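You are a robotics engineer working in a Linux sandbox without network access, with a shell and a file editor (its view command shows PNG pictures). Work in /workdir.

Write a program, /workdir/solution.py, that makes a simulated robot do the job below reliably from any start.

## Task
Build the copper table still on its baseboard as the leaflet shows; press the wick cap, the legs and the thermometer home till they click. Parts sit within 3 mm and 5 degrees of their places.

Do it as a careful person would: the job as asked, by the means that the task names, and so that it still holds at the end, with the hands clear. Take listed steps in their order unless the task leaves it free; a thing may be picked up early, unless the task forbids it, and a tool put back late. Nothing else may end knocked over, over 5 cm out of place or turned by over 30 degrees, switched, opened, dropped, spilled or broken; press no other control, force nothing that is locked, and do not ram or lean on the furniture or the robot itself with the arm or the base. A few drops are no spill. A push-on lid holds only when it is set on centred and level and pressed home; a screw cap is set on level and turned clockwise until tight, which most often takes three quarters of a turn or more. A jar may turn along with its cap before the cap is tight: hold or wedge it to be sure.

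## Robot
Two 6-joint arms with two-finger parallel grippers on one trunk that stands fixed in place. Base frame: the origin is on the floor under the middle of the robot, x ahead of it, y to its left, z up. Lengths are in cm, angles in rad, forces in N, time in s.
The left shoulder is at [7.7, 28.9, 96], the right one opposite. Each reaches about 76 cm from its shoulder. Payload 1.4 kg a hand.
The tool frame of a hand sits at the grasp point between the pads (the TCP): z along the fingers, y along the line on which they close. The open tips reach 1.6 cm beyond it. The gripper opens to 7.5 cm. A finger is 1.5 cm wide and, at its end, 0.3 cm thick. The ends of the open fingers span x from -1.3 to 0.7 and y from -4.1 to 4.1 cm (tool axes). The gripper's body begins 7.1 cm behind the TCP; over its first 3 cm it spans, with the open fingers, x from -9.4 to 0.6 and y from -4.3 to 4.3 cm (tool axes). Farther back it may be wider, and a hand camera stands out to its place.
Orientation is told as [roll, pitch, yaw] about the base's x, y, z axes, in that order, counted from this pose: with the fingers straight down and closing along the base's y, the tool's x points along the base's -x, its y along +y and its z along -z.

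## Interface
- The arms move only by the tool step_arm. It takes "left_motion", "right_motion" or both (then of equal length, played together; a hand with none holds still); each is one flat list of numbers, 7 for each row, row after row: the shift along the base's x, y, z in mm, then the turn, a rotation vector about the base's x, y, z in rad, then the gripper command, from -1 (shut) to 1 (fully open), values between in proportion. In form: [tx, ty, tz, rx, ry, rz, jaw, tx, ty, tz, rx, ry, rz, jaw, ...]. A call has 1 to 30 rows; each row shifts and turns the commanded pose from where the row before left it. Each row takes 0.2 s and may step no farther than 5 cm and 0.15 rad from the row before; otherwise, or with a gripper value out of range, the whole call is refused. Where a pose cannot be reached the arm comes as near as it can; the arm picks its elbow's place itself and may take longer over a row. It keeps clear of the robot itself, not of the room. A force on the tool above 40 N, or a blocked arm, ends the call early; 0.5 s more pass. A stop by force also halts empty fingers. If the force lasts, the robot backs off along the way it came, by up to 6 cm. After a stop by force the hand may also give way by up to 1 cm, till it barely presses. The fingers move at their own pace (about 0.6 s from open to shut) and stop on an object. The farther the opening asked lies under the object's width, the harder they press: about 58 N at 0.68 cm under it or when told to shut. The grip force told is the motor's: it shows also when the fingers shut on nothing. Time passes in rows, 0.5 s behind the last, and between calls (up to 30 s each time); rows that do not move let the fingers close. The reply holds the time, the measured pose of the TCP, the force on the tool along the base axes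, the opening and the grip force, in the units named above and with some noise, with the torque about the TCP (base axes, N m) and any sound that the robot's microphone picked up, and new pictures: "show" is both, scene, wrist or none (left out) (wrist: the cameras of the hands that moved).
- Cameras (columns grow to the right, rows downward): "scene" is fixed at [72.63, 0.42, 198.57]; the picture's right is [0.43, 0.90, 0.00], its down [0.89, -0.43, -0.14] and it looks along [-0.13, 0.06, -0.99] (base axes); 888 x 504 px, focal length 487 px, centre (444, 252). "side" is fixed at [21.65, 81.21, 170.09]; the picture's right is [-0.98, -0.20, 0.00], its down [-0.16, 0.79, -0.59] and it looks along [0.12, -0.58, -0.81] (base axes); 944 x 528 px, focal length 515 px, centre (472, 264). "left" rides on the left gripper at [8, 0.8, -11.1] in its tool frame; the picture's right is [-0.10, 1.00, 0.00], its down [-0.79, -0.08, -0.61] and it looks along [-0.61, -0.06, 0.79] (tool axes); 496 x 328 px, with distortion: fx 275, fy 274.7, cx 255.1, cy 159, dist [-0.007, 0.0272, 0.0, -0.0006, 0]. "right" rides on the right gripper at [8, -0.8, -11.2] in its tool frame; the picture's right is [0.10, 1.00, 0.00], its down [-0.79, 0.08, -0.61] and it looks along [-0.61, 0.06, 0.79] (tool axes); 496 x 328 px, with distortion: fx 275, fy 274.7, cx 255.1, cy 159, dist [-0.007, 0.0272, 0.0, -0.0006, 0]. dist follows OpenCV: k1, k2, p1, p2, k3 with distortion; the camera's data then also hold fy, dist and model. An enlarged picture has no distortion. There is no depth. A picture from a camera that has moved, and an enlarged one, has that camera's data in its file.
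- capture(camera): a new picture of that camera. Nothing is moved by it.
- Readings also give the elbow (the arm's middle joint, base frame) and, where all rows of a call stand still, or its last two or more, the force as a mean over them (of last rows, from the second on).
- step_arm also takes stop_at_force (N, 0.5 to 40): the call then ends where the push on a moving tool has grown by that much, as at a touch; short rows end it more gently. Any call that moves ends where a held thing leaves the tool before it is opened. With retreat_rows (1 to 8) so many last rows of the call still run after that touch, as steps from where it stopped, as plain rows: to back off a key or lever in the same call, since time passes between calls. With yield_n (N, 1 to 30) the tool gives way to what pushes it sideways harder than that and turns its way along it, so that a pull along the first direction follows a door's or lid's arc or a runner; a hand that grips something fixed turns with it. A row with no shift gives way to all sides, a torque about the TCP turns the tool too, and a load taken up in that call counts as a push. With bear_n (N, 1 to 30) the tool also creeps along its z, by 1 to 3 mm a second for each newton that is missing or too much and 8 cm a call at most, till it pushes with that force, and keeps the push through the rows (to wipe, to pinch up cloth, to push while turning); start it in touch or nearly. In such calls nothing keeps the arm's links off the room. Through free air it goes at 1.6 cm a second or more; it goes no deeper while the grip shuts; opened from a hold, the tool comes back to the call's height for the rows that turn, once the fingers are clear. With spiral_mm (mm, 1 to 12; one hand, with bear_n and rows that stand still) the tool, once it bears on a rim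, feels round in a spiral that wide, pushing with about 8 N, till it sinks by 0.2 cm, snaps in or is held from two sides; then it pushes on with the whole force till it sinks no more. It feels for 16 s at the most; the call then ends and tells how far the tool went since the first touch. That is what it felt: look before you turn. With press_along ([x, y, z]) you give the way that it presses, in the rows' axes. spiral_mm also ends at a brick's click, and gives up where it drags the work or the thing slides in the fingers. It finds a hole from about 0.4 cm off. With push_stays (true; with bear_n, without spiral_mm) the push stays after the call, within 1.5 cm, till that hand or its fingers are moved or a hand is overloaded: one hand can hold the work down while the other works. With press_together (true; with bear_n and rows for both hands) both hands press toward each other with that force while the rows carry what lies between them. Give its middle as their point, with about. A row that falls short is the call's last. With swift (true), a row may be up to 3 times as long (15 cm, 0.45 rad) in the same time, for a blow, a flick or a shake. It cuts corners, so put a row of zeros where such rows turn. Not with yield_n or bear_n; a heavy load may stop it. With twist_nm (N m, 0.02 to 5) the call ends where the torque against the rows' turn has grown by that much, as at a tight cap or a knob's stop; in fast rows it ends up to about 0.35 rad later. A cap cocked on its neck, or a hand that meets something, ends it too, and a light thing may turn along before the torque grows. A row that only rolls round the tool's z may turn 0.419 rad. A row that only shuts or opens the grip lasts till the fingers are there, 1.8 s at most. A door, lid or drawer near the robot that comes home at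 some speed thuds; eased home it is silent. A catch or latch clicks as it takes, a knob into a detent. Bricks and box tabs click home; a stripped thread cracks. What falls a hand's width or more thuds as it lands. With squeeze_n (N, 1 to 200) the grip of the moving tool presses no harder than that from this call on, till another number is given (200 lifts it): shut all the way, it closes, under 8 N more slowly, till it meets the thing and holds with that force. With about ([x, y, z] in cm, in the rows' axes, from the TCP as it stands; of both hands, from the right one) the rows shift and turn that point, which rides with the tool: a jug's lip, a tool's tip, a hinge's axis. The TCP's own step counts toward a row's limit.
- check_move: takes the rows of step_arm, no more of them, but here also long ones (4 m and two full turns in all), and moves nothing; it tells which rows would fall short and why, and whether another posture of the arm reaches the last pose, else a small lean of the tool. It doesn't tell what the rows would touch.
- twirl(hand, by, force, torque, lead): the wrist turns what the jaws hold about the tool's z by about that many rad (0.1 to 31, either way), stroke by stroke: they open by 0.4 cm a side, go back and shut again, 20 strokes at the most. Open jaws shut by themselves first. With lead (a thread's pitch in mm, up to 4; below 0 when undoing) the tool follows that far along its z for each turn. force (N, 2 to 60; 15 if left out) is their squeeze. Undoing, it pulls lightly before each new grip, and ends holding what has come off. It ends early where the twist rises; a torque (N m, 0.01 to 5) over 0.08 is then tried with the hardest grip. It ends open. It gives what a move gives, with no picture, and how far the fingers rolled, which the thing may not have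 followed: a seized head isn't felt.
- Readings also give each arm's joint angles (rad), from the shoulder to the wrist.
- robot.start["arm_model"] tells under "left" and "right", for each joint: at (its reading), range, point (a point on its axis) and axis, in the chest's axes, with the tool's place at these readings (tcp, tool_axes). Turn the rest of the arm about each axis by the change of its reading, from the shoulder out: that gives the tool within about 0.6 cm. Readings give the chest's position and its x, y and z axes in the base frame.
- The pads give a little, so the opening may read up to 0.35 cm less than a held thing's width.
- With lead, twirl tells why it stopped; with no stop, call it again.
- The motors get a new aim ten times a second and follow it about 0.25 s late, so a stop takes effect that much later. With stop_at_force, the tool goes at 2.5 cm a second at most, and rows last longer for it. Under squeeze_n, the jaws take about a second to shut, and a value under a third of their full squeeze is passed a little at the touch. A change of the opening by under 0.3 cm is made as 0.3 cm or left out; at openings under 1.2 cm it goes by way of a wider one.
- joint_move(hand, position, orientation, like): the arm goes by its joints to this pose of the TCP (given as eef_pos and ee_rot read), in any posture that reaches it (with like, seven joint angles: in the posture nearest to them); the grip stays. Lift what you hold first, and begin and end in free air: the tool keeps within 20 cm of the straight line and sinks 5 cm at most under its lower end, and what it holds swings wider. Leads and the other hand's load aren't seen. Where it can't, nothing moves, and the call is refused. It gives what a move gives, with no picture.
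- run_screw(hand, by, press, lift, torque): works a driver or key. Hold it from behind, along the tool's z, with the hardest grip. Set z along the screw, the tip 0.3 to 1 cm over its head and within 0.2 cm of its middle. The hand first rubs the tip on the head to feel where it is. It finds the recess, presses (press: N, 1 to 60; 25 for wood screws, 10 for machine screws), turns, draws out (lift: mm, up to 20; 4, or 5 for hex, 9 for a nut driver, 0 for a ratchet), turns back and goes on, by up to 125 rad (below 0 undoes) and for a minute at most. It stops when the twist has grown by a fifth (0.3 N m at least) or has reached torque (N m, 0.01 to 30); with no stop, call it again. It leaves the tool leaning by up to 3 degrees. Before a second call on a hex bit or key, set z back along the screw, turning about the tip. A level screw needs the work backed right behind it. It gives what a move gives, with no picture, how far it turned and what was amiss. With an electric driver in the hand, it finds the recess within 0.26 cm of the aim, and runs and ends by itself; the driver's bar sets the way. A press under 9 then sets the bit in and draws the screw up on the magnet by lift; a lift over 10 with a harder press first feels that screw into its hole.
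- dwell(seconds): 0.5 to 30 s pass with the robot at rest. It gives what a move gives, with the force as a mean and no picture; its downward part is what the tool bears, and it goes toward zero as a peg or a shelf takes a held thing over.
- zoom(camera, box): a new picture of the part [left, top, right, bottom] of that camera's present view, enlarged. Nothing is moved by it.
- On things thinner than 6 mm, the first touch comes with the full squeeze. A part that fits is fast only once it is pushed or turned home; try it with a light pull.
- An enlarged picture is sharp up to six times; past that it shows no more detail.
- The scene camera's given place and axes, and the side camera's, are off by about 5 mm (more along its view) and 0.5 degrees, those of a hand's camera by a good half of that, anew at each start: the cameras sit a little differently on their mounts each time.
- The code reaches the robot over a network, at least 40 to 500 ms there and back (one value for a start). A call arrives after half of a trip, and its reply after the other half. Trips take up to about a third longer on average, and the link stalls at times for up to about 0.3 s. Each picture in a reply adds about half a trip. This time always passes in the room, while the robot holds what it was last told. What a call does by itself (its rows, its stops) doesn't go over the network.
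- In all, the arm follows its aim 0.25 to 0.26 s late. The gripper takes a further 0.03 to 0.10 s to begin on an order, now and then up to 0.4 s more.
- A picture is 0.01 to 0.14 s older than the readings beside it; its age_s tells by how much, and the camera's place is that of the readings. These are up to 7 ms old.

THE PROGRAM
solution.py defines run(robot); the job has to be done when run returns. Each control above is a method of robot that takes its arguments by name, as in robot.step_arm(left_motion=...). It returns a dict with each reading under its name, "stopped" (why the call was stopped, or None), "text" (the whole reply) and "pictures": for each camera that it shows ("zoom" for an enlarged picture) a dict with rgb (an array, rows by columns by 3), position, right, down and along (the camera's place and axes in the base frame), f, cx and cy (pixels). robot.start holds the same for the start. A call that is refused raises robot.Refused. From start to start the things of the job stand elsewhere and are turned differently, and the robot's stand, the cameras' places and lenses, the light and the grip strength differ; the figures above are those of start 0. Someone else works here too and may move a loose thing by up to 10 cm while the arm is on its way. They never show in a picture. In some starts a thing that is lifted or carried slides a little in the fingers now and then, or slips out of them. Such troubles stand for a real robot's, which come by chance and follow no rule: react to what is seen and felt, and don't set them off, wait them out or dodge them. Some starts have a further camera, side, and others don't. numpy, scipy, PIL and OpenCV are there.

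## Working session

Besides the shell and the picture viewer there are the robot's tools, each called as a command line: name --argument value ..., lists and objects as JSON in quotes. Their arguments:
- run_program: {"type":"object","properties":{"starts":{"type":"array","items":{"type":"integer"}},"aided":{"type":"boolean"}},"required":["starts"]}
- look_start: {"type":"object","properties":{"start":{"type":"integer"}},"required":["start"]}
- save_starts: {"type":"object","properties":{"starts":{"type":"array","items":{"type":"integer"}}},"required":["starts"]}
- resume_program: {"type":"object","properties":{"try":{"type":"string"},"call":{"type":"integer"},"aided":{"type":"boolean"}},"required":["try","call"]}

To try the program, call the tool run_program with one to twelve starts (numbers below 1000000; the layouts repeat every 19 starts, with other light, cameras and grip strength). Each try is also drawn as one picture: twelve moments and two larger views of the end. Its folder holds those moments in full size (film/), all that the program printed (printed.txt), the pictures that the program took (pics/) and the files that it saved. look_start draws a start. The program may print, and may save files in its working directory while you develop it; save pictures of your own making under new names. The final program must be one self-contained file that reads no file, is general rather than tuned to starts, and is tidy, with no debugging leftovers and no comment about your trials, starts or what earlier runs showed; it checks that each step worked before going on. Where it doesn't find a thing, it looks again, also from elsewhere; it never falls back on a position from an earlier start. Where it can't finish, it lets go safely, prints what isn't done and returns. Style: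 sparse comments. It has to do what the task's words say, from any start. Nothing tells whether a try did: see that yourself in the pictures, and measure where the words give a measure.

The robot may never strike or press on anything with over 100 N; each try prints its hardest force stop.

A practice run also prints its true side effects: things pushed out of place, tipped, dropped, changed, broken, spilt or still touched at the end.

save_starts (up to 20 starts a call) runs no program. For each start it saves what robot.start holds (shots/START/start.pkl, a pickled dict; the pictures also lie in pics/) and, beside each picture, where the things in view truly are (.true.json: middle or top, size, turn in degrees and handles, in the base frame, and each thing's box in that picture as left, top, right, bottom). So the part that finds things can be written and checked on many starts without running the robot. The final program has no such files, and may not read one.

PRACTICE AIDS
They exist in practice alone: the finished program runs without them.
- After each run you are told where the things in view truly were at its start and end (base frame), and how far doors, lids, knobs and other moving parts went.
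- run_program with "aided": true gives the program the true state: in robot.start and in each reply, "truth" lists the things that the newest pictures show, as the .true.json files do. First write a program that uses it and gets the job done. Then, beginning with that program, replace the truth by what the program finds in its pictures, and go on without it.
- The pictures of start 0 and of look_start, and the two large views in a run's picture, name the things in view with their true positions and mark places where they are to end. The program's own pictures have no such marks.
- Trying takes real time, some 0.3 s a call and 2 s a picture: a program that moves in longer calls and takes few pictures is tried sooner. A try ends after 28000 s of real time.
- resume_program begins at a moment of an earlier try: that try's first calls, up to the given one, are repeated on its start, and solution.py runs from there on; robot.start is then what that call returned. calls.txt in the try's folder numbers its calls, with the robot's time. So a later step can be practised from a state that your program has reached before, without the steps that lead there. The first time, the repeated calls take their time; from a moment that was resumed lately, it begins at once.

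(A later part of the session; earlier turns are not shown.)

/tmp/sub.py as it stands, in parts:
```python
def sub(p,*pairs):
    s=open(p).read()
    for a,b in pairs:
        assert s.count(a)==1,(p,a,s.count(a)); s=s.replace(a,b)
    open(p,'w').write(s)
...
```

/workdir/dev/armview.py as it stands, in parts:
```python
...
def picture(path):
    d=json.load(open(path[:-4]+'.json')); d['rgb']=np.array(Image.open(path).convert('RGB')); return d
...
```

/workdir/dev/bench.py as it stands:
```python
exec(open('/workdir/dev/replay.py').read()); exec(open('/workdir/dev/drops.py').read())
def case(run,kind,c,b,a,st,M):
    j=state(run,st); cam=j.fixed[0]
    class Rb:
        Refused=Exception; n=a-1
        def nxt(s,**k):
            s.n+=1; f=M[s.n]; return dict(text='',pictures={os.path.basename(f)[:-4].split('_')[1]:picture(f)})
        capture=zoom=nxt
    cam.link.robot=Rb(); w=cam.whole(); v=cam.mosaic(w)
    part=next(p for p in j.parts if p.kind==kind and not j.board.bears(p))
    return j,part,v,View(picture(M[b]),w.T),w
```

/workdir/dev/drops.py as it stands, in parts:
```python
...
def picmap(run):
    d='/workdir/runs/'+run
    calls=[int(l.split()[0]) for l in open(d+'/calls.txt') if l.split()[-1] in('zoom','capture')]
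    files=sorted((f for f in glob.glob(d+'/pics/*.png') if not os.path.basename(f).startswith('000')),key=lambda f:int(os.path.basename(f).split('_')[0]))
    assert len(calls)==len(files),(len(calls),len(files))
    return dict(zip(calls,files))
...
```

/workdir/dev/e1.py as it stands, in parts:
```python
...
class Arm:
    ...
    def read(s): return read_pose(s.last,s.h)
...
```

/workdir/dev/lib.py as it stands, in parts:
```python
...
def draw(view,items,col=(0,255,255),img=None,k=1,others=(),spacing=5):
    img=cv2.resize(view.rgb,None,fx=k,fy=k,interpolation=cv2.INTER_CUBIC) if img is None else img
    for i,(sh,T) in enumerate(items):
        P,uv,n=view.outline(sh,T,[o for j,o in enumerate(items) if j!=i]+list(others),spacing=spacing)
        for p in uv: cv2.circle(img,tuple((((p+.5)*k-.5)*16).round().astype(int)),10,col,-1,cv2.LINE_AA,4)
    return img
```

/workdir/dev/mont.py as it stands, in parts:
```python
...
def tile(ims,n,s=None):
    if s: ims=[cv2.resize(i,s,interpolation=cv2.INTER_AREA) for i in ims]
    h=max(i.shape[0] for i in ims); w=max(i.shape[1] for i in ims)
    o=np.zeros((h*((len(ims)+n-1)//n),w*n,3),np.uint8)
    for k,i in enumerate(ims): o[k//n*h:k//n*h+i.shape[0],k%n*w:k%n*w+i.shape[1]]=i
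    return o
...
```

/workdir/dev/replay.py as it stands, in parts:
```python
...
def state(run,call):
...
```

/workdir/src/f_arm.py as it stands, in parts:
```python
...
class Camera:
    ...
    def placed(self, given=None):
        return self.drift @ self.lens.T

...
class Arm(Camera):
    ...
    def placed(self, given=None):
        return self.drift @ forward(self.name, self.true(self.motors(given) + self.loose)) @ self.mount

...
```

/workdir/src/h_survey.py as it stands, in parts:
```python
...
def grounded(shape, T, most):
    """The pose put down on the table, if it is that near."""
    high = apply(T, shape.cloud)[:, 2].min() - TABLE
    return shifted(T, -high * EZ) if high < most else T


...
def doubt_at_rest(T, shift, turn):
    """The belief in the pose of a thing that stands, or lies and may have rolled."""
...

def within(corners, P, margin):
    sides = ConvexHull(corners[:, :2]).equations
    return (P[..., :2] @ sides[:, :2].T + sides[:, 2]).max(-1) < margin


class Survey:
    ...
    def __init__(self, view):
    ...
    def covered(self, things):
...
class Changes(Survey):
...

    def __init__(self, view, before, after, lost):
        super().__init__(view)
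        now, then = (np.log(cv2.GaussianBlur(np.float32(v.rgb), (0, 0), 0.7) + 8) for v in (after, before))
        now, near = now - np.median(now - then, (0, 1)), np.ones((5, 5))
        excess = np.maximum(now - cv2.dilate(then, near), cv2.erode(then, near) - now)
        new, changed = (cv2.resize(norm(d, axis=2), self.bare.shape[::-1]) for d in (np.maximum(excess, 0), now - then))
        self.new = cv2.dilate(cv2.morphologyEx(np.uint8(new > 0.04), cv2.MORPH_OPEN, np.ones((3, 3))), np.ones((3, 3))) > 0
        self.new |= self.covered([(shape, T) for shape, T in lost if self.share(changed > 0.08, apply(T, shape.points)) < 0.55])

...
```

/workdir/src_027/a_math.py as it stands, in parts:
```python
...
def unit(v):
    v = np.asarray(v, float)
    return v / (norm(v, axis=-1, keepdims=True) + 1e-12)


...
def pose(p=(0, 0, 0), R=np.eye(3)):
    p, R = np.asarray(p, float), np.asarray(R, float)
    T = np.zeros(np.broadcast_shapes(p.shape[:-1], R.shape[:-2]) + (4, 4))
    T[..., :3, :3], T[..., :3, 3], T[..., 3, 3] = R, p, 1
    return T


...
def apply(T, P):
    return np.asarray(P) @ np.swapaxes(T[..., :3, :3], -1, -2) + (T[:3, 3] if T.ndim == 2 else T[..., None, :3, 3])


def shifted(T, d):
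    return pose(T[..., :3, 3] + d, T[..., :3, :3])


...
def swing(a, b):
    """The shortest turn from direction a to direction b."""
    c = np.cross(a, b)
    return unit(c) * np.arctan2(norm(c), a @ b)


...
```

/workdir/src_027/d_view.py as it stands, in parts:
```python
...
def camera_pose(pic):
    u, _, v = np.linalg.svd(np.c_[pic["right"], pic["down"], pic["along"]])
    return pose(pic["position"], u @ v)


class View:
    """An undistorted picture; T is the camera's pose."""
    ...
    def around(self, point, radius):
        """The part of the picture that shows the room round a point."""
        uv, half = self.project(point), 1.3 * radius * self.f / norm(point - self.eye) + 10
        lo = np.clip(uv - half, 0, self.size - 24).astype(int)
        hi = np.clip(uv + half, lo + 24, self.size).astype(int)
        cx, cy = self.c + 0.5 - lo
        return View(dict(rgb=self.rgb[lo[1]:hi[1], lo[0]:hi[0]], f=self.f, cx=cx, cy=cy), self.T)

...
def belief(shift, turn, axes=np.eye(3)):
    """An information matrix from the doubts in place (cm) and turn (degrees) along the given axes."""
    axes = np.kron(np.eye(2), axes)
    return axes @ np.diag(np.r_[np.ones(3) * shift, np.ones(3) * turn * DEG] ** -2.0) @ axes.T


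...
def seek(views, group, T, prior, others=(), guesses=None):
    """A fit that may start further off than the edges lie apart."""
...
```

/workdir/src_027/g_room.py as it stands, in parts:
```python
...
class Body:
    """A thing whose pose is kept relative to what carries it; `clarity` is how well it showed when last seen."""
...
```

```bash
cd /workdir; cat dev/replay.py dev/drops.py dev/hooks.py dev/lib.py dev/tumble.py; cat dev/show.sh
```

```text
exec(open('/workdir/dev/armview.py').read())
def served(run,call):
    """a robot whose pictures are those from the given call on"""
    class Rb:
        Refused=Exception; n=call
        def nxt(s,**k):
            s.n+=1; f=glob.glob('/workdir/runs/%s/pics/%03d_*.png'%(run,s.n))[0]
            return dict(text='',pictures={os.path.basename(f)[:-4].split('_')[1]:picture(f)})
        capture=zoom=nxt
    return Rb()
def mosaic_at(run,call,camera):
    old=camera.link.robot; camera.link.robot=served(run,call); w=camera.whole(); v=camera.mosaic(w); camera.link.robot=old; v.plain=w; return v
def state(run,call):
    j=from_state('runs/%s/state%d.pkl'%(run,call)); st=pickle.load(open('/workdir/runs/%s/state%d.pkl'%(run,call),'rb'))
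    j.link.start=dict(pictures={n:picture(f) for n in ('scene','side') for f in glob.glob('/workdir/runs/%s/pics/000_%s.png'%(run,n))})
    j.fixed=[Camera(j.link,n) for n in j.link.start['pictures']]
    for c,d in zip(j.fixed,st[3]): c.drift=d
    for a in j.arms:
        T=forward(a.name,PARK[a.name]); j.link.readings[a.name+'_eef_pos']=T[:3,3]; j.link.readings[a.name+'_ee_rot']=Rotation.from_matrix(T[:3,:3]@DOWN).as_euler('xyz')
    return j
import glob,re,os
def picmap(run):
    d='/workdir/runs/'+run
    calls=[int(l.split()[0]) for l in open(d+'/calls.txt') if l.split()[-1] in('zoom','capture')]
    files=sorted((f for f in glob.glob(d+'/pics/*.png') if not os.path.basename(f).startswith('000')),key=lambda f:int(os.path.basename(f).split('_')[0]))
    assert len(calls)==len(files),(len(calls),len(files))
    return dict(zip(calls,files))
def drops(run):
    out=[]
    for d in sorted(glob.glob('/workdir/runs/%s_start*'%run)):
        L=open(d+'/log.txt').read().split('\n'); kind=None; M=picmap(os.path.basename(d))
        caps=[c for c in M if M[c].endswith('_scene.png')]
        states=sorted(int(re.findall(r'state(\d+)',f)[0]) for f in glob.glob(d+'/state*.pkl'))
        for l in L:
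            m=re.search(r'took (\w+)',l)
            if m: kind=m.group(1)
            if 'TEST DROP after' in l or 'step |' in l and 'left the tool' in l:
                c=int(l[1:].split()[0]); out.append((os.path.basename(d),kind,c,max(x for x in caps if x<c),min(x for x in caps if x>c),max(x for x in states if x<c),M))
    return out
# development wrapper: logging, overlays, checkpoints
import os,types,traceback,resource
LOG=open('log.txt','w'); T0=time.time(); CALLS=[0]; NOW=[0]; REC=[]
def log(*a):
    print('[%d %.0fs]'%(CALLS[0],NOW[0]),*[np.round(x,2) if isinstance(x,(float,np.ndarray,np.floating)) else x for x in a],file=LOG,flush=True)
def g6(d): return np.r_[np.round(d[:3]*10,1),np.round(d[3:]/DEG,1)]
class Spy:
    def __init__(s,robot): s.r=robot; s.start=robot.start; s.Refused=robot.Refused; s.truth={}
    def __getattr__(s,n):
        def f(**k):
            r=getattr(s.r,n)(**k); CALLS[0]+=1; NOW[0]=r.get('t',NOW[0])
            extra=[l for l in r['text'].split('\n') if not l.startswith(('t:','left_','right_','chest','truth','left joints allow','right joints allow','stops so far'))]
            if n=='step_arm':
                if r['stopped'] or extra: log('   step |',' / '.join([r['stopped'] or '']+extra)[:260])
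            elif any('heard' in l for l in extra): log('   heard in',n,extra)
            return r
        return f
_seek=seek; SHOTS=[0]; DRAW=[True]
def seek(views,group,T,prior,others=(),guesses=None):
    f=_seek(views,group,T,prior,others,guesses); who=sys._getframe(1).f_code.co_name
    if who=='refine': return f
    SHOTS[0]+=1; name=[k for k,s in SHAPES.items() if s is group[0][0]][0]
    log('    seek#%d'%SHOTS[0],who,name,'score %.2f n %d strain %.1f'%(f.score,f.count,f.strain),g6(gap(T,f.T)))
    if DRAW[0]:
        os.makedirs('fits',exist_ok=True)
        ims=[draw(v,[(s,f.T@L) for s,L in group],others=others,spacing=7) for v in views]
        cv2.imwrite('fits/%03d.jpg'%SHOTS[0],tile(ims,len(ims))[...,::-1],[1,85])
    return f
def after(cls,name,say):
    old=getattr(cls,name)
    def new(self,*a,**k):
        try: r=old(self,*a,**k)
        except Mishap as e: log('  !!',name,e); raise
        say(self,r,*a,**k); return r
    setattr(cls,name,new)
def _bear(s,r,T,F):
    R=s.link.readings; h=s.name; log('   bear',F,'dev',g6(gap(T@pose(PAD),s.T@pose(PAD))),'F',R[h+'_contact_force'],R[h+'_torque'],'lean %.0f'%np.degrees(np.arccos(np.clip(-T[2,2],-1,1))))
    REC.append(dict(tag='bear',F=F,hand=h,raw=s.motors(),lead=s.lead.copy(),force=R[h+'_contact_force'],torque=R[h+'_torque'],kind=s.load and s.load.kind))
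after(Arm,'bear',_bear); after(Arm,'stroke',lambda s,r,T,F: log('   stroke',F,r,'dev',g6(gap(T@pose(PAD),s.T@pose(PAD)))))
after(Arm,'lower',lambda s,r,depth,step: log('   lower',r,depth,'F',s.link.readings[s.name+'_contact_force']))
after(Arm,'trim',lambda s,r,T,point=PAD: log('   trim',g6(gap(T@pose(point),s.T@pose(point)))))
_send=Arm.send
def send(s,aims,**k):
    a=dict(tag='send',who=sys._getframe(2).f_code.co_name+'/'+sys._getframe(3).f_code.co_name,hand=s.name,raw0=s.motors(),lead0=s.lead.copy(),aims=np.array(aims)); REC.append(a); r=_send(s,aims,**k); a['raw1']=s.motors(); return r
Arm.send=send
after(Job,'measure',lambda s,r,*a: log('   measure',g6(-r)))
after(Job,'enter',lambda s,r,*a: log('  enter',r))
after(Job,'press',lambda s,r,*a: log('  pressed',r))
after(Job,'carry',lambda s,r,arm,g: log('  carried',arm.load.kind,'w',arm.width,'lean %.0f'%np.degrees(np.arccos(-arm.T[2,2]))))
after(Job,'post',lambda s,r,*a: log('  post',r.name))
after(Job,'calibrate',lambda s,r: log('CAL',r,g6(gap(np.eye(4),s.arms[0].stand))[3:],[list(np.round(a.bias/DEG,1)) for a in s.arms][0][:0],*[np.r_[a.bias/DEG] for a in s.arms]))
after(Job,'choose',lambda s,r,p,*a: sys._getframe(2).f_code.co_name=='next_move' and log('  choose',p.kind,'%.2f'%r.cost,*(r.arm and (r.arm.name,'lean %.0f'%np.degrees(np.arccos(np.clip(-r.hold[2,2],-1,1))),'z %.1f'%apply(r.hold,PAD)[2]) or ())))
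after(Job,'detour',lambda s,r,p,*a: log('  detour',p.kind,r[0],r[1].arm and np.r_[r[2][:3,3],r[2][2,2]]))
after(Job,'take',lambda s,r,p,plan: log('  took',p.kind,'w',plan.arm.width,'local',g6(gap(pose(PAD),p.local@plan.hold@pose(PAD)))))
after(Job,'seat',lambda s,r,*a: log('SEATED',g6(r)))
after(Job,'find',lambda s,r,b,cam,sv: log('  find',b.kind,cam.name,type(sv).__name__,'sure' if b.sure else 'UNSURE',b.clarity,b.local is not None and np.r_[b.centre,b.T[2,2]]))
after(Job,'examine',lambda s,r,b,*a: log('  examined',b.kind,b.sure,np.r_[b.centre,b.T[:3,2]]))
after(Job,'glance',lambda s,r: log('  glance',*['%s%s %.2f'%('' if b.sure else '**',b.kind[:4],b.clarity) for b in s.besides()]))
after(Job,'set_down',lambda s,r,*a: log('  set down'))
after(Job,'recover',lambda s,r,*a: log('  recovered',[(a.width,a.load and a.load.kind) for a in s.arms]))
_adv=Job.advance
def advance(s,part,n):
    log('STEP',part.kind,n,'real %.0f cpu %.0f mem %.0f'%(time.time()-T0,time.process_time(),resource.getrusage(0).ru_maxrss/1024)); pickle.dump((CALLS[0],[(b.kind,b.local is not None and b.T,b.parent and s.things.index(b.parent) if isinstance(b.parent,Body) else None,b.sure,b.clarity,b.clicked) for b in s.things],[(a.bias,a.mount,a.stand,a.lead,a.loose,a.jaw) for a in s.arms],[c.drift for c in s.fixed],s.corners,{s.things.index(b):p for b,p in s.sockets.items()},[(c.lens.T,c.lens.f,c.lens.c,c.lens.size) for c in s.fixed+s.arms],[a.given_mount for a in s.arms]),open('state%d.pkl'%CALLS[0],'wb'))
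    try: _adv(s,part,n)
    except Mishap as e: log('MISHAP',e); raise
Job.advance=advance
NAMES={'still baseboard':'baseboard','spirit burner':'burner','wick cap':'cap','stand leg':'leg','stand ring':'ring','copper boiler':'boiler','herb sieve':'sieve','receiving glass':'glass','copper cooler':'cooler','copper coil':'coil','onion head':'head','dial thermometer':'thermometer','ring rest':'rest','drilled parts block':'block','leaflet':'leaflet'}
def from_truth(t):
    k=NAMES[t['name']]; T=pose([*t['centre'][:2],t['foot_top_z'][0]],rot(EZ*t['yaw']*DEG))
    return k,T@pose({'head':[-4.85,0,0],'cooler':[-1.9,0,0],'leaflet':[0,-9.65,0]}.get(k,[0,0,0]))

_respun=respun
def respun(views,part,others):
    T=_respun(views,part,others); log('   respun %.0f'%np.degrees(heading((inv(part.T)@T)[:,0]))); return T
def resumed(robot,path):
    calls,things,arms,drifts,corners,sockets,lenses,mounts=pickle.load(open(path,'rb')); CALLS[0]=calls
    st=dict(robot.dwell(seconds=0.5)); names=['scene','side'][:len(drifts)]+list(HANDS)
    st['pictures']={n:robot.capture(camera=n)['pictures'][n] for n in names}; robot.start=st
    j=Job(robot); j.corners=corners; j.calibrated=bool(sockets); j.sockets={j.things[i]:p for i,p in sockets.items()}
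    for c,d in zip(j.fixed,drifts): c.drift=d
    for a,s,m in zip(j.arms,arms,mounts): a.bias,a.mount,a.stand,a.lead,a.loose,a.jaw=s; a.given_mount=m; a.drift=a.stand
    for b,(k,T,p,sure,cl,ck) in zip(j.things,things): b.local=None if T is False else T; b.sure,b.clarity,b.clicked=sure,cl,ck
    Ts=[b.local for b in j.things]
    for b,T,t in zip(j.things,Ts,things):
        if t[2] is not None: b.parent,b.local=j.things[t[2]],inv(Ts[t[2]])@T
    return j
import signal
PROF=collections.Counter()
def _tick(sig,fr):
    seen=set()
    while fr: seen.add(fr.f_code.co_qualname); fr=fr.f_back
    PROF.update(seen)
def profile():
    try: signal.signal(signal.SIGPROF,_tick); signal.setitimer(signal.ITIMER_PROF,0.1,0.1)
    except Exception as e: log('no profiler',e)
import glob,sys,pickle,json,time
for _f in sorted(glob.glob('/workdir/src/*.py')): exec(compile(open(_f).read(),_f,'exec'))
sys.path.insert(0,'/workdir/dev')
from mont import tile,save
np.set_printoptions(precision=2,suppress=True,linewidth=170)
def draw(view,items,col=(0,255,255),img=None,k=1,others=(),spacing=5):
    img=cv2.resize(view.rgb,None,fx=k,fy=k,interpolation=cv2.INTER_CUBIC) if img is None else img
    for i,(sh,T) in enumerate(items):
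        P,uv,n=view.outline(sh,T,[o for j,o in enumerate(items) if j!=i]+list(others),spacing=spacing)
        for p in uv: cv2.circle(img,tuple((((p+.5)*k-.5)*16).round().astype(int)),10,col,-1,cv2.LINE_AA,4)
    return img
__name__='x'; exec(open('/workdir/dev/fake.py').read())
if sys.argv[1]=='19':
    for k in KIT: print(k,[np.round(np.degrees(np.arccos(np.clip(T[2,2],-1,1)))) for T in as_fallen(k)])
for n in map(int,sys.argv[1:]):
    rng=np.random.default_rng(n); J=world(n); legs=[b for b in J.things if b.kind=='leg']; J.sockets=dict(zip(legs,THIRDS)); out=[]; t=time.time()
    for part in J.parts:
        k=part.kind; goal=J.goal(part); home=part.centre
        if part not in legs[1:]:
            F=as_fallen(k); F=[T for T in F if T[2,2]<0.95] if k!='ring' else F[:1]
            for _ in range(200):
                T=pose([*(home[:2]+rng.normal(0,5,2)),0])@spin(rng.uniform(0,7))@F[rng.integers(len(F))]
                P=apply(T,part.shape.points)
                if Room(solids(J.besides(part))).tree.query(P)[0].min()>0.5 and within(J.corners,P,-1).all(): break
            part.put(T); s='%s@%d,%d/%d:'%(k[:3],*part.centre[:2],np.degrees(np.arccos(np.clip(T[2,2],-1,1)))); t1=time.time()
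            try:
                for i in range(4):
                    plan,place=J.next_move(part); s+='%.1f'%plan.cost
                    if place is None: break
                    s+='>%d>'%np.degrees(np.arccos(np.clip(place[2,2],-1,1))); part.put(place)
                else: s+='LOOP'
            except Mishap: s+='FAIL'
            out.append(s+('(%ds)'%(time.time()-t1) if time.time()-t1>15 else ''))
        part.put(goal,J.named(KIT[k].on))
    print(n,*out,'%.0fs'%(time.time()-t),flush=True)
#!/bin/bash
# show.sh RUN PART [n] : condensed log of a step
awk "/STEP $2 ${3:-}/{f=1} f{print} /SEATED/{if(f)exit}" runs/$1/log.txt | grep -v "trim\|seek\|glance" | sed 's/  */ /g; s/\[ /[/g; s/ \]/]/g' | cut -d']' -f2- | sed 's/ F .*//; s/ measure //; s/real.*//' | cut -c1-90 | tr '\n' ';' | cut -c1-${4:-3000}; echo
```

```bash
cd /workdir; ls; ls -d runs/* 2>/dev/null | tail -20; cat src/b_shapes.py | sed -n 120,181p
```

```text
dev
look.py
pics
rect.py
runs
shots
solution.py
src
src_024
src_025
src_026
src_027
start0
starts.txt
runs/024_start44
runs/024_start50
runs/024_start51
runs/025_start42
runs/025_start45
runs/025_start46
runs/025_start48
runs/025_start49
runs/025_start52
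runs/025_start54
runs/025_start55
runs/026_start0
runs/027_start56
runs/027_start57
runs/027_start58
runs/027_start59
runs/027_start60
runs/027_start61
runs/027_start62
runs/027_start63

    def edges(self, eye, step):
        P, D = [np.zeros((0, 3))], [np.zeros((0, 3))]
        for i, j in self.pairs:
            d = self.v[j] - self.v[i]
            k = int(norm(d) / step) + 1
            P.append(self.v[i] + np.outer((np.arange(k) + 0.5) / k, d))
            D.append(np.tile(unit(d), (k, 1)))
        return np.concatenate(P), np.concatenate(D)

    def hides(self, P, eye):
        rate = (eye - P) @ self.planes[:, :3].T
        t = -(P @ self.planes[:, :3].T + self.planes[:, 3] + 0.01) / np.where(np.abs(rate) < 1e-9, 1e-9, rate)
        return np.where(rate < 0, t, 0).max(1) < np.where(rate >= 0, t, 1).min(1)

    def surface(self, step):
        out = []
        for a, b, c in self.v[ConvexHull(self.v).simplices]:
            u, w = (np.linspace(0, 1, int(max(norm(p - a), norm(b - c)) / step) + 2) for p in (b, c))
            uw = np.array(list(itertools.product(u, w)))
            out.append(a + uw[uw.sum(1) < 1.001] @ [b - a, c - a])
        return np.concatenate(out)

    def pieces(self):
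        return [self.v]


def box(lo, hi, edged=True):
    pairs = [(i, i + b) for i in range(8) for b in (1, 2, 4) if not i & b]
    return Hull(list(itertools.product(*zip(lo, hi))), pairs if edged else ())


def hoop(inner, outer, low, high, at=(0, 0), **more):
    return Lathe([(inner, low), (outer, low), (outer, high), (inner, high)], at, **more)


def thinned(P, step):
    return P[np.unique((P / step).round() @ [1e8, 1e4, 1], return_index=True)[1]]


class Shape:
    def __init__(self, *solids, grain=0.3):
        self.solids = solids
        self.cloud = thinned(np.concatenate([s.surface(grain) for s in solids]), grain)
        self.points = thinned(self.cloud, 2.5 * grain)
        self.centre = (self.cloud.min(0) + self.cloud.max(0)) / 2
        self.radius = norm(self.cloud - self.centre, axis=1).max() + 0.3

    def hides(self, T, P, eye):
        P, eye = apply(inv(T), P), apply(inv(T), eye)
        near = norm(np.cross(self.centre - P, unit(eye - P)), axis=1) < self.radius
        out = np.zeros(len(P), bool)
        if near.any():
            out[near] = np.any([s.hides(P[near], eye) for s in self.solids], 0)
        return out

    def edges(self, T, eye, step):
        P, D = map(np.concatenate, zip(*(s.edges(apply(inv(T), eye), step) for s in self.solids)))
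        P, D = apply(T, P), D @ T[:3, :3].T
        seen = ~self.hides(T, P, eye)
        return P[seen], D[seen]
```

```bash
cd /workdir; cat dev/armview.py; for r in 56 57 59 63 60; do echo == $r; grep -n "examined\|seek#.* spot \(leg\|glass\)\|seek#.* examine \(leg\|glass\)\|TEST DROP after\|MISHAP" runs/027_start$r/log.txt | cut -d: -f2- | cut -c1-150 | awk '/TEST DROP/{f=1} f' | head -24; done
```

```text
__name__='x'; exec(open('/workdir/dev/fake.py').read()); os.chdir('/workdir')
from PIL import Image
def sends(run):
    rec=[r for r in pickle.load(open('/workdir/runs/%s/rec.pkl'%run,'rb')) if r['tag']=='send']
    calls=[l for l in open('/workdir/runs/%s/calls.txt'%run) if 'step_arm' in l]; n=0; out={}
    for r in rec:
        n+=(len(r['aims'])+29)//30
        if n<=len(calls): out[int(calls[n-1].split()[0])]=r
    return out
def picture(path):
    d=json.load(open(path[:-4]+'.json')); d['rgb']=np.array(Image.open(path).convert('RGB')); return d
def over(view,arm,q,k=1):
    img=cv2.resize(view.rgb,None,fx=k,fy=k,interpolation=cv2.INTER_CUBIC); img=np.uint8(255*(img/255.)**0.6)
    P=balls(arm,q,4.0)[len(FINGERS):]; R=RADII[len(FINGERS):]; m=np.zeros(img.shape[:2],np.uint8)
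    for p,r in zip(P,R):
        z=apply(inv(view.T),p)[2]
        if z>r: cv2.circle(m,tuple((view.project(p)*k).astype(int)),int(k*r*view.f/z),1,-1)
    cv2.drawContours(img,cv2.findContours(m,cv2.RETR_LIST,cv2.CHAIN_APPROX_NONE)[0],-1,(0,255,255),1)
    J=apply(arm.drift,chain(arm.name,q)[1]); uv=(view.project(J)*k).astype(int)
    for a,b in zip(uv,uv[1:]): cv2.line(img,tuple(a),tuple(b),(255,0,0),1); cv2.circle(img,tuple(b),3,(255,0,0),-1)
    return img
== 56
[217 406s] TEST DROP after row 7
[217 406s] MISHAP the right arm was stopped: TEST DROP
[236 432s]     seek#109 examine leg score 0.57 n 63 strain 0.4 [-0.3  2.  -3.5  3.9 -1.   0.4]
[236 432s]     seek#110 examine leg score 0.79 n 23 strain 0.3 [-1.4 -6.  -8.5  2.  -0.4  0.2]
[236 432s]     seek#111 examine leg score 0.58 n 60 strain 0.3 [-0.3  1.1 -3.4  2.9 -0.8 -0. ]
[236 432s]   examined leg True [ 56.07 -28.34  78.96  -0.01  -0.03   1.  ]
[240 438s]     seek#112 spot leg score 0.63 n 62 strain 7.4 [-5.9 -9.2 -1.8 -0.4 -0.1 -0.1]
[243 441s]     seek#113 spot leg score 0.59 n 106 strain 2.8 [ 1.5 -0.8 -0.8 -0.6  0.  -0. ]
[247 447s] MISHAP there is no clear way for the right arm
[267 479s]     seek#121 examine leg score 0.73 n 48 strain 0.0 [ 0.1  0.3 -1.2  0.8 -0.2  0. ]
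[267 479s]     seek#122 examine leg score 0.29 n 78 strain 0.5 [ 1.   3.1 -1.   0.7 -0.2  0. ]
[267 479s]   examined leg True [ 56.59 -32.34  78.95  -0.    -0.01   1.  ]
[291 517s]     seek#141 spot leg score 0.14 n 132 strain 4.4 [ 3.  -7.7 -0.3  0.1  0.7 -0.9]
[291 517s] MISHAP the leg is not where it was
[310 570s]     seek#143 examine leg score 0.07 n 85 strain 0.3 [-0.5 -1.1 -2.7 -0.3 -1.   0.4]
[310 570s]     seek#144 examine leg score 0.04 n 85 strain 0.4 [-0.2  2.   4.3  0.  -0.1  0. ]
[310 570s]   examined leg False [38.74 17.11 78.21 -0.33 -0.38 -0.87]
[313 579s]     seek#145 examine leg score 0.47 n 99 strain 0.4 [-3.  -2.8 -6.3  0.  -1.   0.6]
[313 579s]     seek#146 examine leg score 0.59 n 88 strain 1.7 [ 1.3 -2.6 -3.3 -0.7 -0.7  2. ]
[313 579s]     seek#147 examine leg score 0.45 n 102 strain 3.7 [ 1.3 -2.2 -2.3 -4.3  1.8 -3.7]
[313 579s]   examined leg True [33.15 13.93 74.6   0.98  0.21  0.02]
[317 598s]     seek#148 spot leg score 0.66 n 94 strain 0.3 [-1.8 -0.6 -0.2 -0.1  0.5  1. ]
[320 602s]     seek#149 spot leg score 0.54 n 121 strain 2.8 [ 1.3 -0.2 -2.1 -0.1  0.4  0.2]
[372 693s]     seek#196 spot leg score 0.54 n 51 strain 0.0 [-0.5 -0.1 -0.1  0.   0.1  0. ]
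== 57
[180 445s] TEST DROP after row 3
[180 445s] MISHAP the left arm was stopped: TEST DROP
[202 486s]   examined cap True [36.19 -5.75 75.31  0.   -0.    1.  ]
[206 495s] MISHAP the cap is not where it was
[227 537s]   examined cap True [34.6   2.85 75.31  0.01  0.    1.  ]
[288 661s]     seek#104 spot leg score 0.61 n 88 strain 1.5 [ 2.6 -4.4  0.  -0.3  0.3 -0. ]
[291 667s]     seek#105 spot leg score 0.66 n 100 strain 0.3 [ 0.4 -0.6  0.  -0.1  0.1 -0. ]
[350 793s]     seek#164 spot leg score 0.53 n 76 strain 3.9 [ 2.   0.8 -2.3  0.  -0.   0. ]
[352 796s]     seek#165 spot leg score 0.55 n 92 strain 1.7 [ 1.  -0.1 -1.3 -0.   0.  -0. ]
[414 939s]     seek#226 spot leg score 0.55 n 104 strain 4.9 [ 0.2  0.4 -2.6 -0.  -0.1  0. ]
[416 942s]     seek#227 spot leg score 0.63 n 114 strain 1.3 [ 1.2  0.1 -0.9  0.   0.   0. ]
[423 958s] TEST DROP after row 5
[423 958s] MISHAP the right arm was stopped: TEST DROP
[445 1024s]     seek#235 examine leg score 0.12 n 23 strain 6.8 [ 14.1  -5.7 -55.3  -0.5   2.8  -0.7]
[445 1024s]     seek#236 examine leg score 0.07 n 88 strain 0.5 [-3.   1.6 12.2  0.7  0.9  0.6]
[445 1024s]     seek#237 examine leg score 0.06 n 80 strain 0.8 [-3.1 -3.9 14.  -5.9 -2.3 -0.8]
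[445 1024s]     seek#238 examine leg score 0.05 n 66 strain 0.1 [-0.5  2.3 -2.9  2.8  1.1  0.8]
[445 1024s]     seek#239 examine leg score 0.10 n 76 strain 0.2 [-3.2  1.3  6.6  1.1  1.3  0.3]
[445 1024s]   examined leg False [ 52.66 -19.3   78.75   0.25  -0.1   -0.96]
[448 1039s]     seek#240 examine leg score 0.30 n 36 strain 1.2 [ 4.8 -0.1 -1.7 -1.4 -0.1 -3.7]
[448 1039s]     seek#241 examine leg score 0.22 n 44 strain 0.3 [-0.7  0.4  7.4 -1.4 -0.2 -0.3]
[448 1039s]   examined leg False [ 57.17 -19.23  74.49  -0.     1.     0.01]
[451 1052s]     seek#242 examine leg score 0.07 n 99 strain 0.9 [-4.4  0.6 18.1 -0.6 -1.1 -0.2]
[451 1052s]     seek#243 examine leg score 0.09 n 89 strain 0.4 [-4.9  0.7  7.3  0.3  3.1 -0.1]
== 59
[226 420s] TEST DROP after row 4
[226 420s] MISHAP the right arm was stopped: TEST DROP
[247 448s]     seek#134 examine leg score 0.41 n 53 strain 0.3 [-3.9  3.8  9.7 -0.5 -0.5  0. ]
[247 448s]   examined leg True [ 48.37 -32.89  79.92  -0.01   0.01   1.  ]
[251 454s]     seek#135 spot leg score 0.43 n 66 strain 0.3 [-1.  -1.8  0.1  0.2 -0.1  0.1]
[254 458s]     seek#136 spot leg score 0.43 n 83 strain 0.0 [-0.1 -0.1 -0.1 -0.   0.  -0. ]
[258 463s] MISHAP there is no clear way for the right arm
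[279 524s]     seek#144 examine leg score 0.05 n 56 strain 0.2 [ 0.9 -1.8 -4.4 -0.3  0.9 -0.3]
[279 524s]     seek#145 examine leg score 0.05 n 66 strain 0.2 [ 2.1 -1.8 -7.2  0.7  0.4  0.3]
[279 524s]     seek#146 examine leg score 0.06 n 70 strain 0.4 [ 4.6 -3.9 -9.1 -0.9 -0.3 -0.3]
[279 524s]     seek#147 examine leg score 0.02 n 9 strain 0.0 [ 0.1 -0.  -0.1  0.  -0.   0. ]
[279 524s]   examined leg False [ 47.76 -28.88  78.22   0.31  -0.31  -0.9 ]
[279 524s]   examined leg False [ 52.09 -37.69  74.5    0.01   1.    -0.01]
[284 541s]     seek#148 examine leg score 0.07 n 102 strain 0.5 [-2.2  3.8  6.   0.   0.3  0. ]
[284 541s]   examined leg False [ 13.29 -41.44  78.94  -0.01  -0.     1.  ]
[287 565s]     seek#149 examine leg score 0.47 n 70 strain 1.2 [-4.3  2.   2.9 -1.2  0.8 -0.6]
[287 565s]     seek#150 examine leg score 0.52 n 82 strain 0.8 [ 1.2 -0.4 -4.9  9.  -1.3  3.2]
[287 565s]   examined leg True [ 54.37 -12.56  74.51  -0.54  -0.84  -0.  ]
[308 608s]     seek#157 spot leg score 0.06 n 124 strain 1.3 [-3.1  2.9  0.1  0.7  1.3 -1.8]
[308 608s] MISHAP the leg is not where it was
[328 646s]     seek#159 examine leg score 0.56 n 99 strain 0.5 [ 1.5 -0.2 -0.2 -0.1 -0.3  1.2]
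[328 646s]     seek#160 examine leg score 0.50 n 88 strain 0.9 [ 2.9 -0.1  0.3  0.1 -0.1  0.2]
[328 646s]     seek#161 examine leg score 0.52 n 88 strain 0.6 [ 1.6 -0.2 -0.3  0.1 -1.4  1.6]
[328 646s]     seek#162 examine leg score 0.52 n 88 strain 0.5 [ 1.5 -0.2 -0.1 -0.5  1.1  0.9]
== 63
[127 246s] TEST DROP after row 6
[127 246s] MISHAP the left arm was stopped: TEST DROP
[146 277s]   examined cap True [48.08 13.82 76.41  0.    0.02  1.  ]
[193 363s]     seek#78 spot leg score 0.51 n 42 strain 0.7 [ 2.2 -3.3  0.2 -0.1  0.  -0. ]
[196 366s]     seek#79 spot leg score 0.65 n 92 strain 1.0 [ 1.  -0.6 -0.2 -0.4 -0.  -0. ]
[258 488s]     seek#142 spot leg score 0.56 n 95 strain 2.0 [ 1.8 -5.4 -0.1 -0.5  0.1 -0.1]
[262 493s]     seek#143 spot leg score 0.70 n 99 strain 0.3 [ 0.3 -0.2 -0.  -0.3  0.1 -0. ]
[268 506s] TEST DROP after row 6
[268 506s] MISHAP the right arm was stopped: TEST DROP
[287 565s]   examined coil True [65.63 -7.94 76.61 -0.43 -0.9  -0.08]
[290 607s]     seek#154 examine leg score 0.09 n 61 strain 0.8 [ 2.  -0.8  1.8 -0.2 -0.1 -0. ]
[290 607s]     seek#155 examine leg score 0.09 n 56 strain 0.5 [ 3.7 -1.3 -3.1  0.1  0.6 -0. ]
[290 607s]     seek#156 examine leg score 0.18 n 76 strain 1.2 [ 3.7 -1.4 -0.6 -0.3 -0.9  0.2]
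[290 607s]     seek#157 examine leg score 0.07 n 78 strain 0.5 [ 0.3  0.4  4.2  0.5 -0.6  0.4]
[290 607s]     seek#158 examine leg score 0.67 n 84 strain 0.1 [-0.1  1.2  0.9 -0.2 -0.3 -0. ]
[290 607s]   examined leg True [ 65.87 -23.29  78.95  -0.01   0.     1.  ]
[294 614s]     seek#159 spot leg score 0.84 n 45 strain 1.2 [ 0.6 -0.4  1.3 -0.   0.  -0. ]
[297 618s]     seek#160 spot leg score 0.87 n 96 strain 0.3 [ 0.4  0.2  0.5 -0.1 -0.1 -0. ]
[301 624s] MISHAP there is no clear way for the right arm
[322 691s]     seek#168 examine leg score 0.03 n 54 strain 0.2 [ 4.1 -1.9 -8.6 -0.   0.1 -0.1]
[322 691s]     seek#169 examine leg score 0.03 n 76 strain 0.3 [ 3.  -2.2 -7.3 -0.7  0.9 -1. ]
[322 691s]     seek#170 examine leg score 0.04 n 62 strain 0.3 [-3.6 -0.8 -2.5 -0.4  5.5 -1.4]
[322 691s]   examined leg False [ 63.86 -22.88  78.23   0.46  -0.2   -0.86]
[325 705s]     seek#171 examine leg score 0.03 n 74 strain 0.2 [ 4.2 -0.9 -6.8  0.1  0.1  0.1]
== 60
[155 316s] TEST DROP after row 5
[155 316s] MISHAP the left arm was stopped: TEST DROP
[176 375s]   examined cap True [72.84 12.77 75.74 -0.68 -0.    0.74]
[237 482s]     seek#106 spot leg score 0.81 n 85 strain 0.8 [ 4.2 -0.4  0.3  0.  -0.   0. ]
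[240 487s]     seek#107 spot leg score 0.84 n 97 strain 0.3 [ 0.4 -0.3  0.5 -0.1  0.  -0. ]
[315 628s]     seek#189 spot leg score 0.66 n 101 strain 0.9 [ 3.3  0.4 -0.8  0.1 -0.   0. ]
[318 631s]     seek#190 spot leg score 0.72 n 86 strain 0.2 [ 0.1 -0.2  0.4  0.1  0.   0. ]
[371 730s]     seek#245 spot leg score 0.63 n 79 strain 0.4 [ 2.1  0.1 -0.6  0.1  0.   0. ]
[375 736s]     seek#246 spot leg score 0.79 n 59 strain 0.2 [ 0.5 -0.5  0.   0.  -0.   0. ]
[434 843s] TEST DROP after row 5
[434 843s] MISHAP the left arm was stopped: TEST DROP
[454 878s]   examined ring True [54.23 30.23 75.15  0.   -0.15  0.99]
[614 1149s]     seek#398 spot glass score 0.39 n 581 strain 1.1 [ 2.5  1.4  0.3  0.4 -0.3 -0. ]
[618 1154s]     seek#399 spot glass score 0.37 n 715 strain 1.2 [-0.8 -0.   0.4  0.5 -0.3 -0. ]
[625 1173s] TEST DROP after row 7
[625 1173s] MISHAP the right arm was stopped: TEST DROP
[644 1230s]     seek#407 examine glass score 0.07 n 417 strain 5.0 [-6.3 11.8 34.2 -1.4  1.8 -0.7]
[644 1230s]   examined glass False [ 54.49 -15.6   76.82   0.27  -0.34  -0.9 ]
[647 1272s]     seek#408 examine glass score 0.07 n 417 strain 4.9 [-6.3 11.3 34.5 -2.   0.7 -1.4]
[647 1272s]   examined glass False [ 54.46 -15.59  76.81   0.26  -0.32  -0.91]
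[661 1318s]     seek#410 examine glass score 0.24 n 403 strain 2.9 [-0.1  2.1 -2.3  2.5  1.4  1.3]
[661 1318s]     seek#411 examine glass score 0.27 n 422 strain 0.9 [ 1.8 -1.6 -1.4  0.8  0.8 -0. ]
[661 1318s]     seek#412 examine glass score 0.27 n 422 strain 0.8 [ 0.7 -2.1 -0.   0.7  0.3  0.6]
[661 1318s]     seek#413 examine glass score 0.24 n 403 strain 2.9 [ 0.8  2.7 -3.6  2.4  1.4  1.5]
```

```bash
cd /workdir; python3 - <<'E'
exec(open('dev/sub.py').read())
sub('src/h_survey.py',
('''def within(corners''','''def end_for_end(view, part, T, others):
    """The pose of a lying leg or glass, whose two ends are easily mistaken."""
    if part.kind not in ("leg", "glass") or abs(T[2, 2]) > 0.7:
        return T
    F, group = T @ pose(part.shape.centre), [(part.shape, pose(-part.shape.centre))]
    guesses = [F @ pose(d * EZ, rot(a * EX)) for a in (0, np.pi) for d in np.arange(-1.5, 1.6, 0.3)]
    return max((Fit([view], group, U, belief(0.1, 1), others, (6, 3)) for U in guesses), key=merit).T @ group[0][1]


def within(corners'''),
('''    """The pose put down on the table, if it is that near."""
    high = apply(T, shape.cloud)[:, 2].min() - TABLE
    return shifted(T, -high * EZ) if high < most else T
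''','''    """The pose put down on the table, if it is that near."""
    high = apply(T, shape.cloud)[:, 2].min() - TABLE
    return shifted(T, -high * EZ) if high < most else T
'''),
('''    def __init__(self, view, before, after, lost):''','''    def __init__(self, view, before, after, lost, moved):'''),
('''        self.new |= self.covered([(shape, T) for shape, T in lost if''','''        self.new &= ~self.covered(moved)
        self.new |= self.covered([(shape, T) for shape, T in lost if'''))
E
cat > /tmp/t5.py <<'E'
exec(open('/workdir/dev/bench.py').read())
def near(run,call):
    M=picmap(run); st=max(x for x in (int(re.findall(r'state(\d+)',f)[0]) for f in glob.glob('/workdir/runs/%s/state*.pkl'%run)) if x<=call+25 )
    j=state(run,st); call=max(c for c in M if c<=call and '_zoom' in M[c]); pic=picture(M[call]); return j,pic,call
cases=[('027_start56',313,'leg',[33.15,13.93,74.6],[.98,.21,.02]),('027_start56',317,'leg',[33.0,13.9,74.6],[.98,.21,.02]),('027_start56',320,'leg',[33.1,13.9,74.6],[.98,.21,.02]),
('027_start59',287,'leg',[54.37,-12.56,74.51],[-.54,-.84,0]),('027_start60',661,'glass',None,None)]
for r in ('56','57','59','63','60'):
    print(r); os.system("grep -n 'examined .* True\\|spot \\(leg\\|glass\\)' /workdir/runs/027_start%s/log.txt | cut -d: -f2- | tail -12 | cut -c1-120"%r)
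E
python3 /tmp/t5.py; ls runs/027_start60/pics | tail -3; cat runs/027_start60/pics/$(ls runs/027_start60/pics | grep zoom.json | tail -1)
```

```text
[210 393s]     seek#101 spot leg score 0.67 n 101 strain 0.0 [ 0.2  0.1 -0.1  0.   0.   0. ]
[236 432s]   examined leg True [ 56.07 -28.34  78.96  -0.01  -0.03   1.  ]
[240 438s]     seek#112 spot leg score 0.63 n 62 strain 7.4 [-5.9 -9.2 -1.8 -0.4 -0.1 -0.1]
[243 441s]     seek#113 spot leg score 0.59 n 106 strain 2.8 [ 1.5 -0.8 -0.8 -0.6  0.  -0. ]
[267 479s]   examined leg True [ 56.59 -32.34  78.95  -0.    -0.01   1.  ]
[291 517s]     seek#141 spot leg score 0.14 n 132 strain 4.4 [ 3.  -7.7 -0.3  0.1  0.7 -0.9]
[313 579s]   examined leg True [33.15 13.93 74.6   0.98  0.21  0.02]
[317 598s]     seek#148 spot leg score 0.66 n 94 strain 0.3 [-1.8 -0.6 -0.2 -0.1  0.5  1. ]
[320 602s]     seek#149 spot leg score 0.54 n 121 strain 2.8 [ 1.3 -0.2 -2.1 -0.1  0.4  0.2]
[372 693s]     seek#196 spot leg score 0.54 n 51 strain 0.0 [-0.5 -0.1 -0.1  0.   0.1  0. ]
[376 700s]     seek#197 spot leg score 0.64 n 104 strain 9.1 [ 0.1  0.6 -3.5  0.2  0.2  0. ]
[401 754s]   examined leg True [ 53.74 -33.85  74.55  -0.27   0.96   0.01]
[75 233s]   examined thermometer True [63.04  1.93 75.82  0.98  0.2  -0.01]
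[202 486s]   examined cap True [36.19 -5.75 75.31  0.   -0.    1.  ]
[227 537s]   examined cap True [34.6   2.85 75.31  0.01  0.    1.  ]
[288 661s]     seek#104 spot leg score 0.61 n 88 strain 1.5 [ 2.6 -4.4  0.  -0.3  0.3 -0. ]
[291 667s]     seek#105 spot leg score 0.66 n 100 strain 0.3 [ 0.4 -0.6  0.  -0.1  0.1 -0. ]
[350 793s]     seek#164 spot leg score 0.53 n 76 strain 3.9 [ 2.   0.8 -2.3  0.  -0.   0. ]
[352 796s]     seek#165 spot leg score 0.55 n 92 strain 1.7 [ 1.  -0.1 -1.3 -0.   0.  -0. ]
[414 939s]     seek#226 spot leg score 0.55 n 104 strain 4.9 [ 0.2  0.4 -2.6 -0.  -0.1  0. ]
[416 942s]     seek#227 spot leg score 0.63 n 114 strain 1.3 [ 1.2  0.1 -0.9  0.   0.   0. ]
[454 1076s]   examined leg True [67.66 -5.33 74.56 -0.23  0.97 -0.02]
[717 1367s]     seek#573 spot leg score 0.50 n 125 strain 1.4 [ 0.2 -0.7 -1.1  0.3 -1.1 -0.7]
[791 1519s]   examined leg True [44.28  1.24 80.09  0.04 -0.05  1.  ]
[795 1527s]     seek#638 spot leg score 0.18 n 98 strain 3.9 [ 1.9  9.6 -0.3 -0.  -0.  -0. ]
[827 1606s]   examined leg True [ 16.46 -43.08  74.61  -0.03  -1.    -0.03]
[831 1618s]     seek#651 spot leg score 0.23 n 120 strain 2.1 [-5.7  0.1 -0.4 -2.1 -0.8  2.1]
[854 1669s]   examined leg True [ 23.11 -36.31  78.96  -0.02  -0.02   1.  ]
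[858 1674s]     seek#656 spot leg score 0.37 n 97 strain 1.5 [ 1.6 -5.6  0.2 -0.   0.1  0.1]
[861 1677s]     seek#657 spot leg score 0.37 n 102 strain 0.3 [-0.5 -0.1 -0.3 -0.2  0.  -0. ]
[957 2044s]     seek#684 spot leg score 0.18 n 127 strain 2.6 [ 5.3 -2.2  0.2  0.2  0.3 -1.6]
[981 2086s]   examined cooler True [29.26 -3.52 77.91 -0.01 -0.01  1.  ]
[986 2132s]   examined leg True [28.85 -3.03 75.01 -0.51 -0.85  0.11]
[991 2143s]     seek#692 spot leg score 0.13 n 53 strain 0.2 [-0.6  0.9  0.1  0.3 -0.4  1.3]
[193 363s]     seek#78 spot leg score 0.51 n 42 strain 0.7 [ 2.2 -3.3  0.2 -0.1  0.  -0. ]
[196 366s]     seek#79 spot leg score 0.65 n 92 strain 1.0 [ 1.  -0.6 -0.2 -0.4 -0.  -0. ]
[258 488s]     seek#142 spot leg score 0.56 n 95 strain 2.0 [ 1.8 -5.4 -0.1 -0.5  0.1 -0.1]
[262 493s]     seek#143 spot leg score 0.70 n 99 strain 0.3 [ 0.3 -0.2 -0.  -0.3  0.1 -0. ]
[287 565s]   examined coil True [65.63 -7.94 76.61 -0.43 -0.9  -0.08]
[290 607s]   examined leg True [ 65.87 -23.29  78.95  -0.01   0.     1.  ]
[294 614s]     seek#159 spot leg score 0.84 n 45 strain 1.2 [ 0.6 -0.4  1.3 -0.   0.  -0. ]
[297 618s]     seek#160 spot leg score 0.87 n 96 strain 0.3 [ 0.4  0.2  0.5 -0.1 -0.1 -0. ]
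[330 733s]   examined leg True [ 27.08 -40.77  74.62  -0.    -1.     0.03]
[378 832s]     seek#210 spot leg score 0.30 n 100 strain 0.2 [-1.5 -0.5  0.1 -0.1 -0.  -0.8]
[381 838s]     seek#211 spot leg score 0.34 n 121 strain 0.5 [ 0.1 -0.9 -0.  -1.6  0.   0. ]
[413 953s]   examined leg True [ 72.2  -10.92  74.58   0.87   0.5    0.02]
[315 628s]     seek#189 spot leg score 0.66 n 101 strain 0.9 [ 3.3  0.4 -0.8  0.1 -0.   0. ]
[318 631s]     seek#190 spot leg score 0.72 n 86 strain 0.2 [ 0.1 -0.2  0.4  0.1  0.   0. ]
[371 730s]     seek#245 spot leg score 0.63 n 79 strain 0.4 [ 2.1  0.1 -0.6  0.1  0.   0. ]
[375 736s]     seek#246 spot leg score 0.79 n 59 strain 0.2 [ 0.5 -0.5  0.   0.  -0.   0. ]
[454 878s]   examined ring True [54.23 30.23 75.15  0.   -0.15  0.99]
[614 1149s]     seek#398 spot glass score 0.39 n 581 strain 1.1 [ 2.5  1.4  0.3  0.4 -0.3 -0. ]
[618 1154s]     seek#399 spot glass score 0.37 n 715 strain 1.2 [-0.8 -0.   0.4  0.5 -0.3 -0. ]
[667 1373s]   examined glass True [ 54.33 -15.2   75.91  -0.57   0.82  -0.01]
[672 1384s]     seek#421 spot glass score 0.20 n 581 strain 4.9 [0.3 1.8 1.1 7.9 2.7 1.3]
[720 1611s]   examined glass True [ 54.34 -15.18  75.92  -0.57   0.82  -0.01]
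[724 1618s]     seek#440 spot glass score 0.29 n 595 strain 1.0 [ 2.1 -1.1 -1.3  0.7  0.5  0.2]
[855 2223s]   examined glass True [51.07 15.26 76.34 -0.    0.02  1.  ]
56
57
59
63
60
918_scene.png
919_side.json
919_side.png
{"position": [25.77, 20.37, 191.98], "right": [-0.9169, -0.3992, 0.0], "down": [-0.3917, 0.8997, -0.1925], "along": [0.0768, -0.1765, -0.9813], "f": 973.0, "cx": 763.2, "cy": -89.9, "age_s": 0.113}
```

```bash
cd /workdir; cat > /tmp/t5.py <<'E'
exec(open('/workdir/dev/bench.py').read())
cases=[('027_start56',313,'leg',[33.15,13.93,74.6],[.98,.21,.02]),('027_start56',317,'leg',[33.0,13.9,74.6],[.98,.21,.02]),('027_start56',320,'leg',[33.1,13.9,74.6],[.98,.21,.02]),
('027_start56',401,'leg',[53.74,-33.85,74.55],[-.27,.96,0]),('027_start57',454,'leg',[67.66,-5.33,74.56],[-.23,.97,0]),
('027_start59',287,'leg',[54.37,-12.56,74.51],[-.54,-.84,0]),('027_start63',413,'leg',[72.2,-10.92,74.58],[.87,.5,0]),
('027_start60',667,'glass',[54.33,-15.2,75.91],[-.57,.82,0]),('027_start60',672,'glass',[54.33,-15.2,75.91],[-.57,.82,0]),('027_start60',720,'glass',[54.33,-15.2,75.91],[-.57,.82,0]),('027_start60',724,'glass',[54.33,-15.2,75.91],[-.57,.82,0])]
ims=[]
for run,call,kind,c,ax in cases:
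    M=picmap(run); st=max(x for x in (int(re.findall(r'state(\d+)',f)[0]) for f in glob.glob('/workdir/runs/%s/state*.pkl'%run)) if x<=call)
    j=state(run,st); call=max(x for x in M if x<=call); pic=picture(M[call]); G=camera_pose(pic)
    def mk(a):
        v=View(pic,a.placed(G)); return v
    views=[mk(a) for a in j.arms]; part=Body(kind); R=rot(swing(EZ,unit(ax))); T=pose(np.array(c)-R@part.shape.centre,R); F=pose(c)
    fits=[seek([v],[(part.shape,inv(F)@T)],F,doubt_at_rest(T,0.5,3)) for v in views]; i=int(np.argmax([f.score for f in fits])); v=views[i]; T=fits[i].T@inv(F)@T
    t=time.time(); U=end_for_end(v,part,T,()); F=pose(apply(U,part.shape.centre)); g=Fit([v],[(part.shape,inv(F)@U)],F,doubt_at_rest(U,0.3,2)); U=g.T@inv(F)@U
    print(run,call,kind,'%.2f -> %.2f'%(fits[i].score,g.score),'flip' if T[:3,2]@U[:3,2]<0 else 'same',apply(U,part.shape.centre)-apply(T,part.shape.centre),U[:3,2],'%.1fs'%(time.time()-t))
    vv=v.around(F[:3,3],part.shape.radius); ims.append(cv2.resize(draw(vv,[(part.shape,U)],k=2,spacing=9),(400,400)))
cv2.imwrite('pics/m.jpg',tile(ims,4)[...,::-1])
E
python3 /tmp/t5.py
```

```text
027_start56 312 leg 0.58 -> 0.58 same [ 0.01  0.02 -0.03] [0.98 0.22 0.  ] 0.3sTraceback (most recent call last):
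  File "/tmp/t5.py", line 9, in <module>
    j=state(run,st); call=max(x for x in M if x<=call); pic=picture(M[call]); G=camera_pose(pic)
  File "<string>", line 14, in state
  File "<string>", line 24, in from_state
TypeError: 'numpy.ndarray' object is not callable
```

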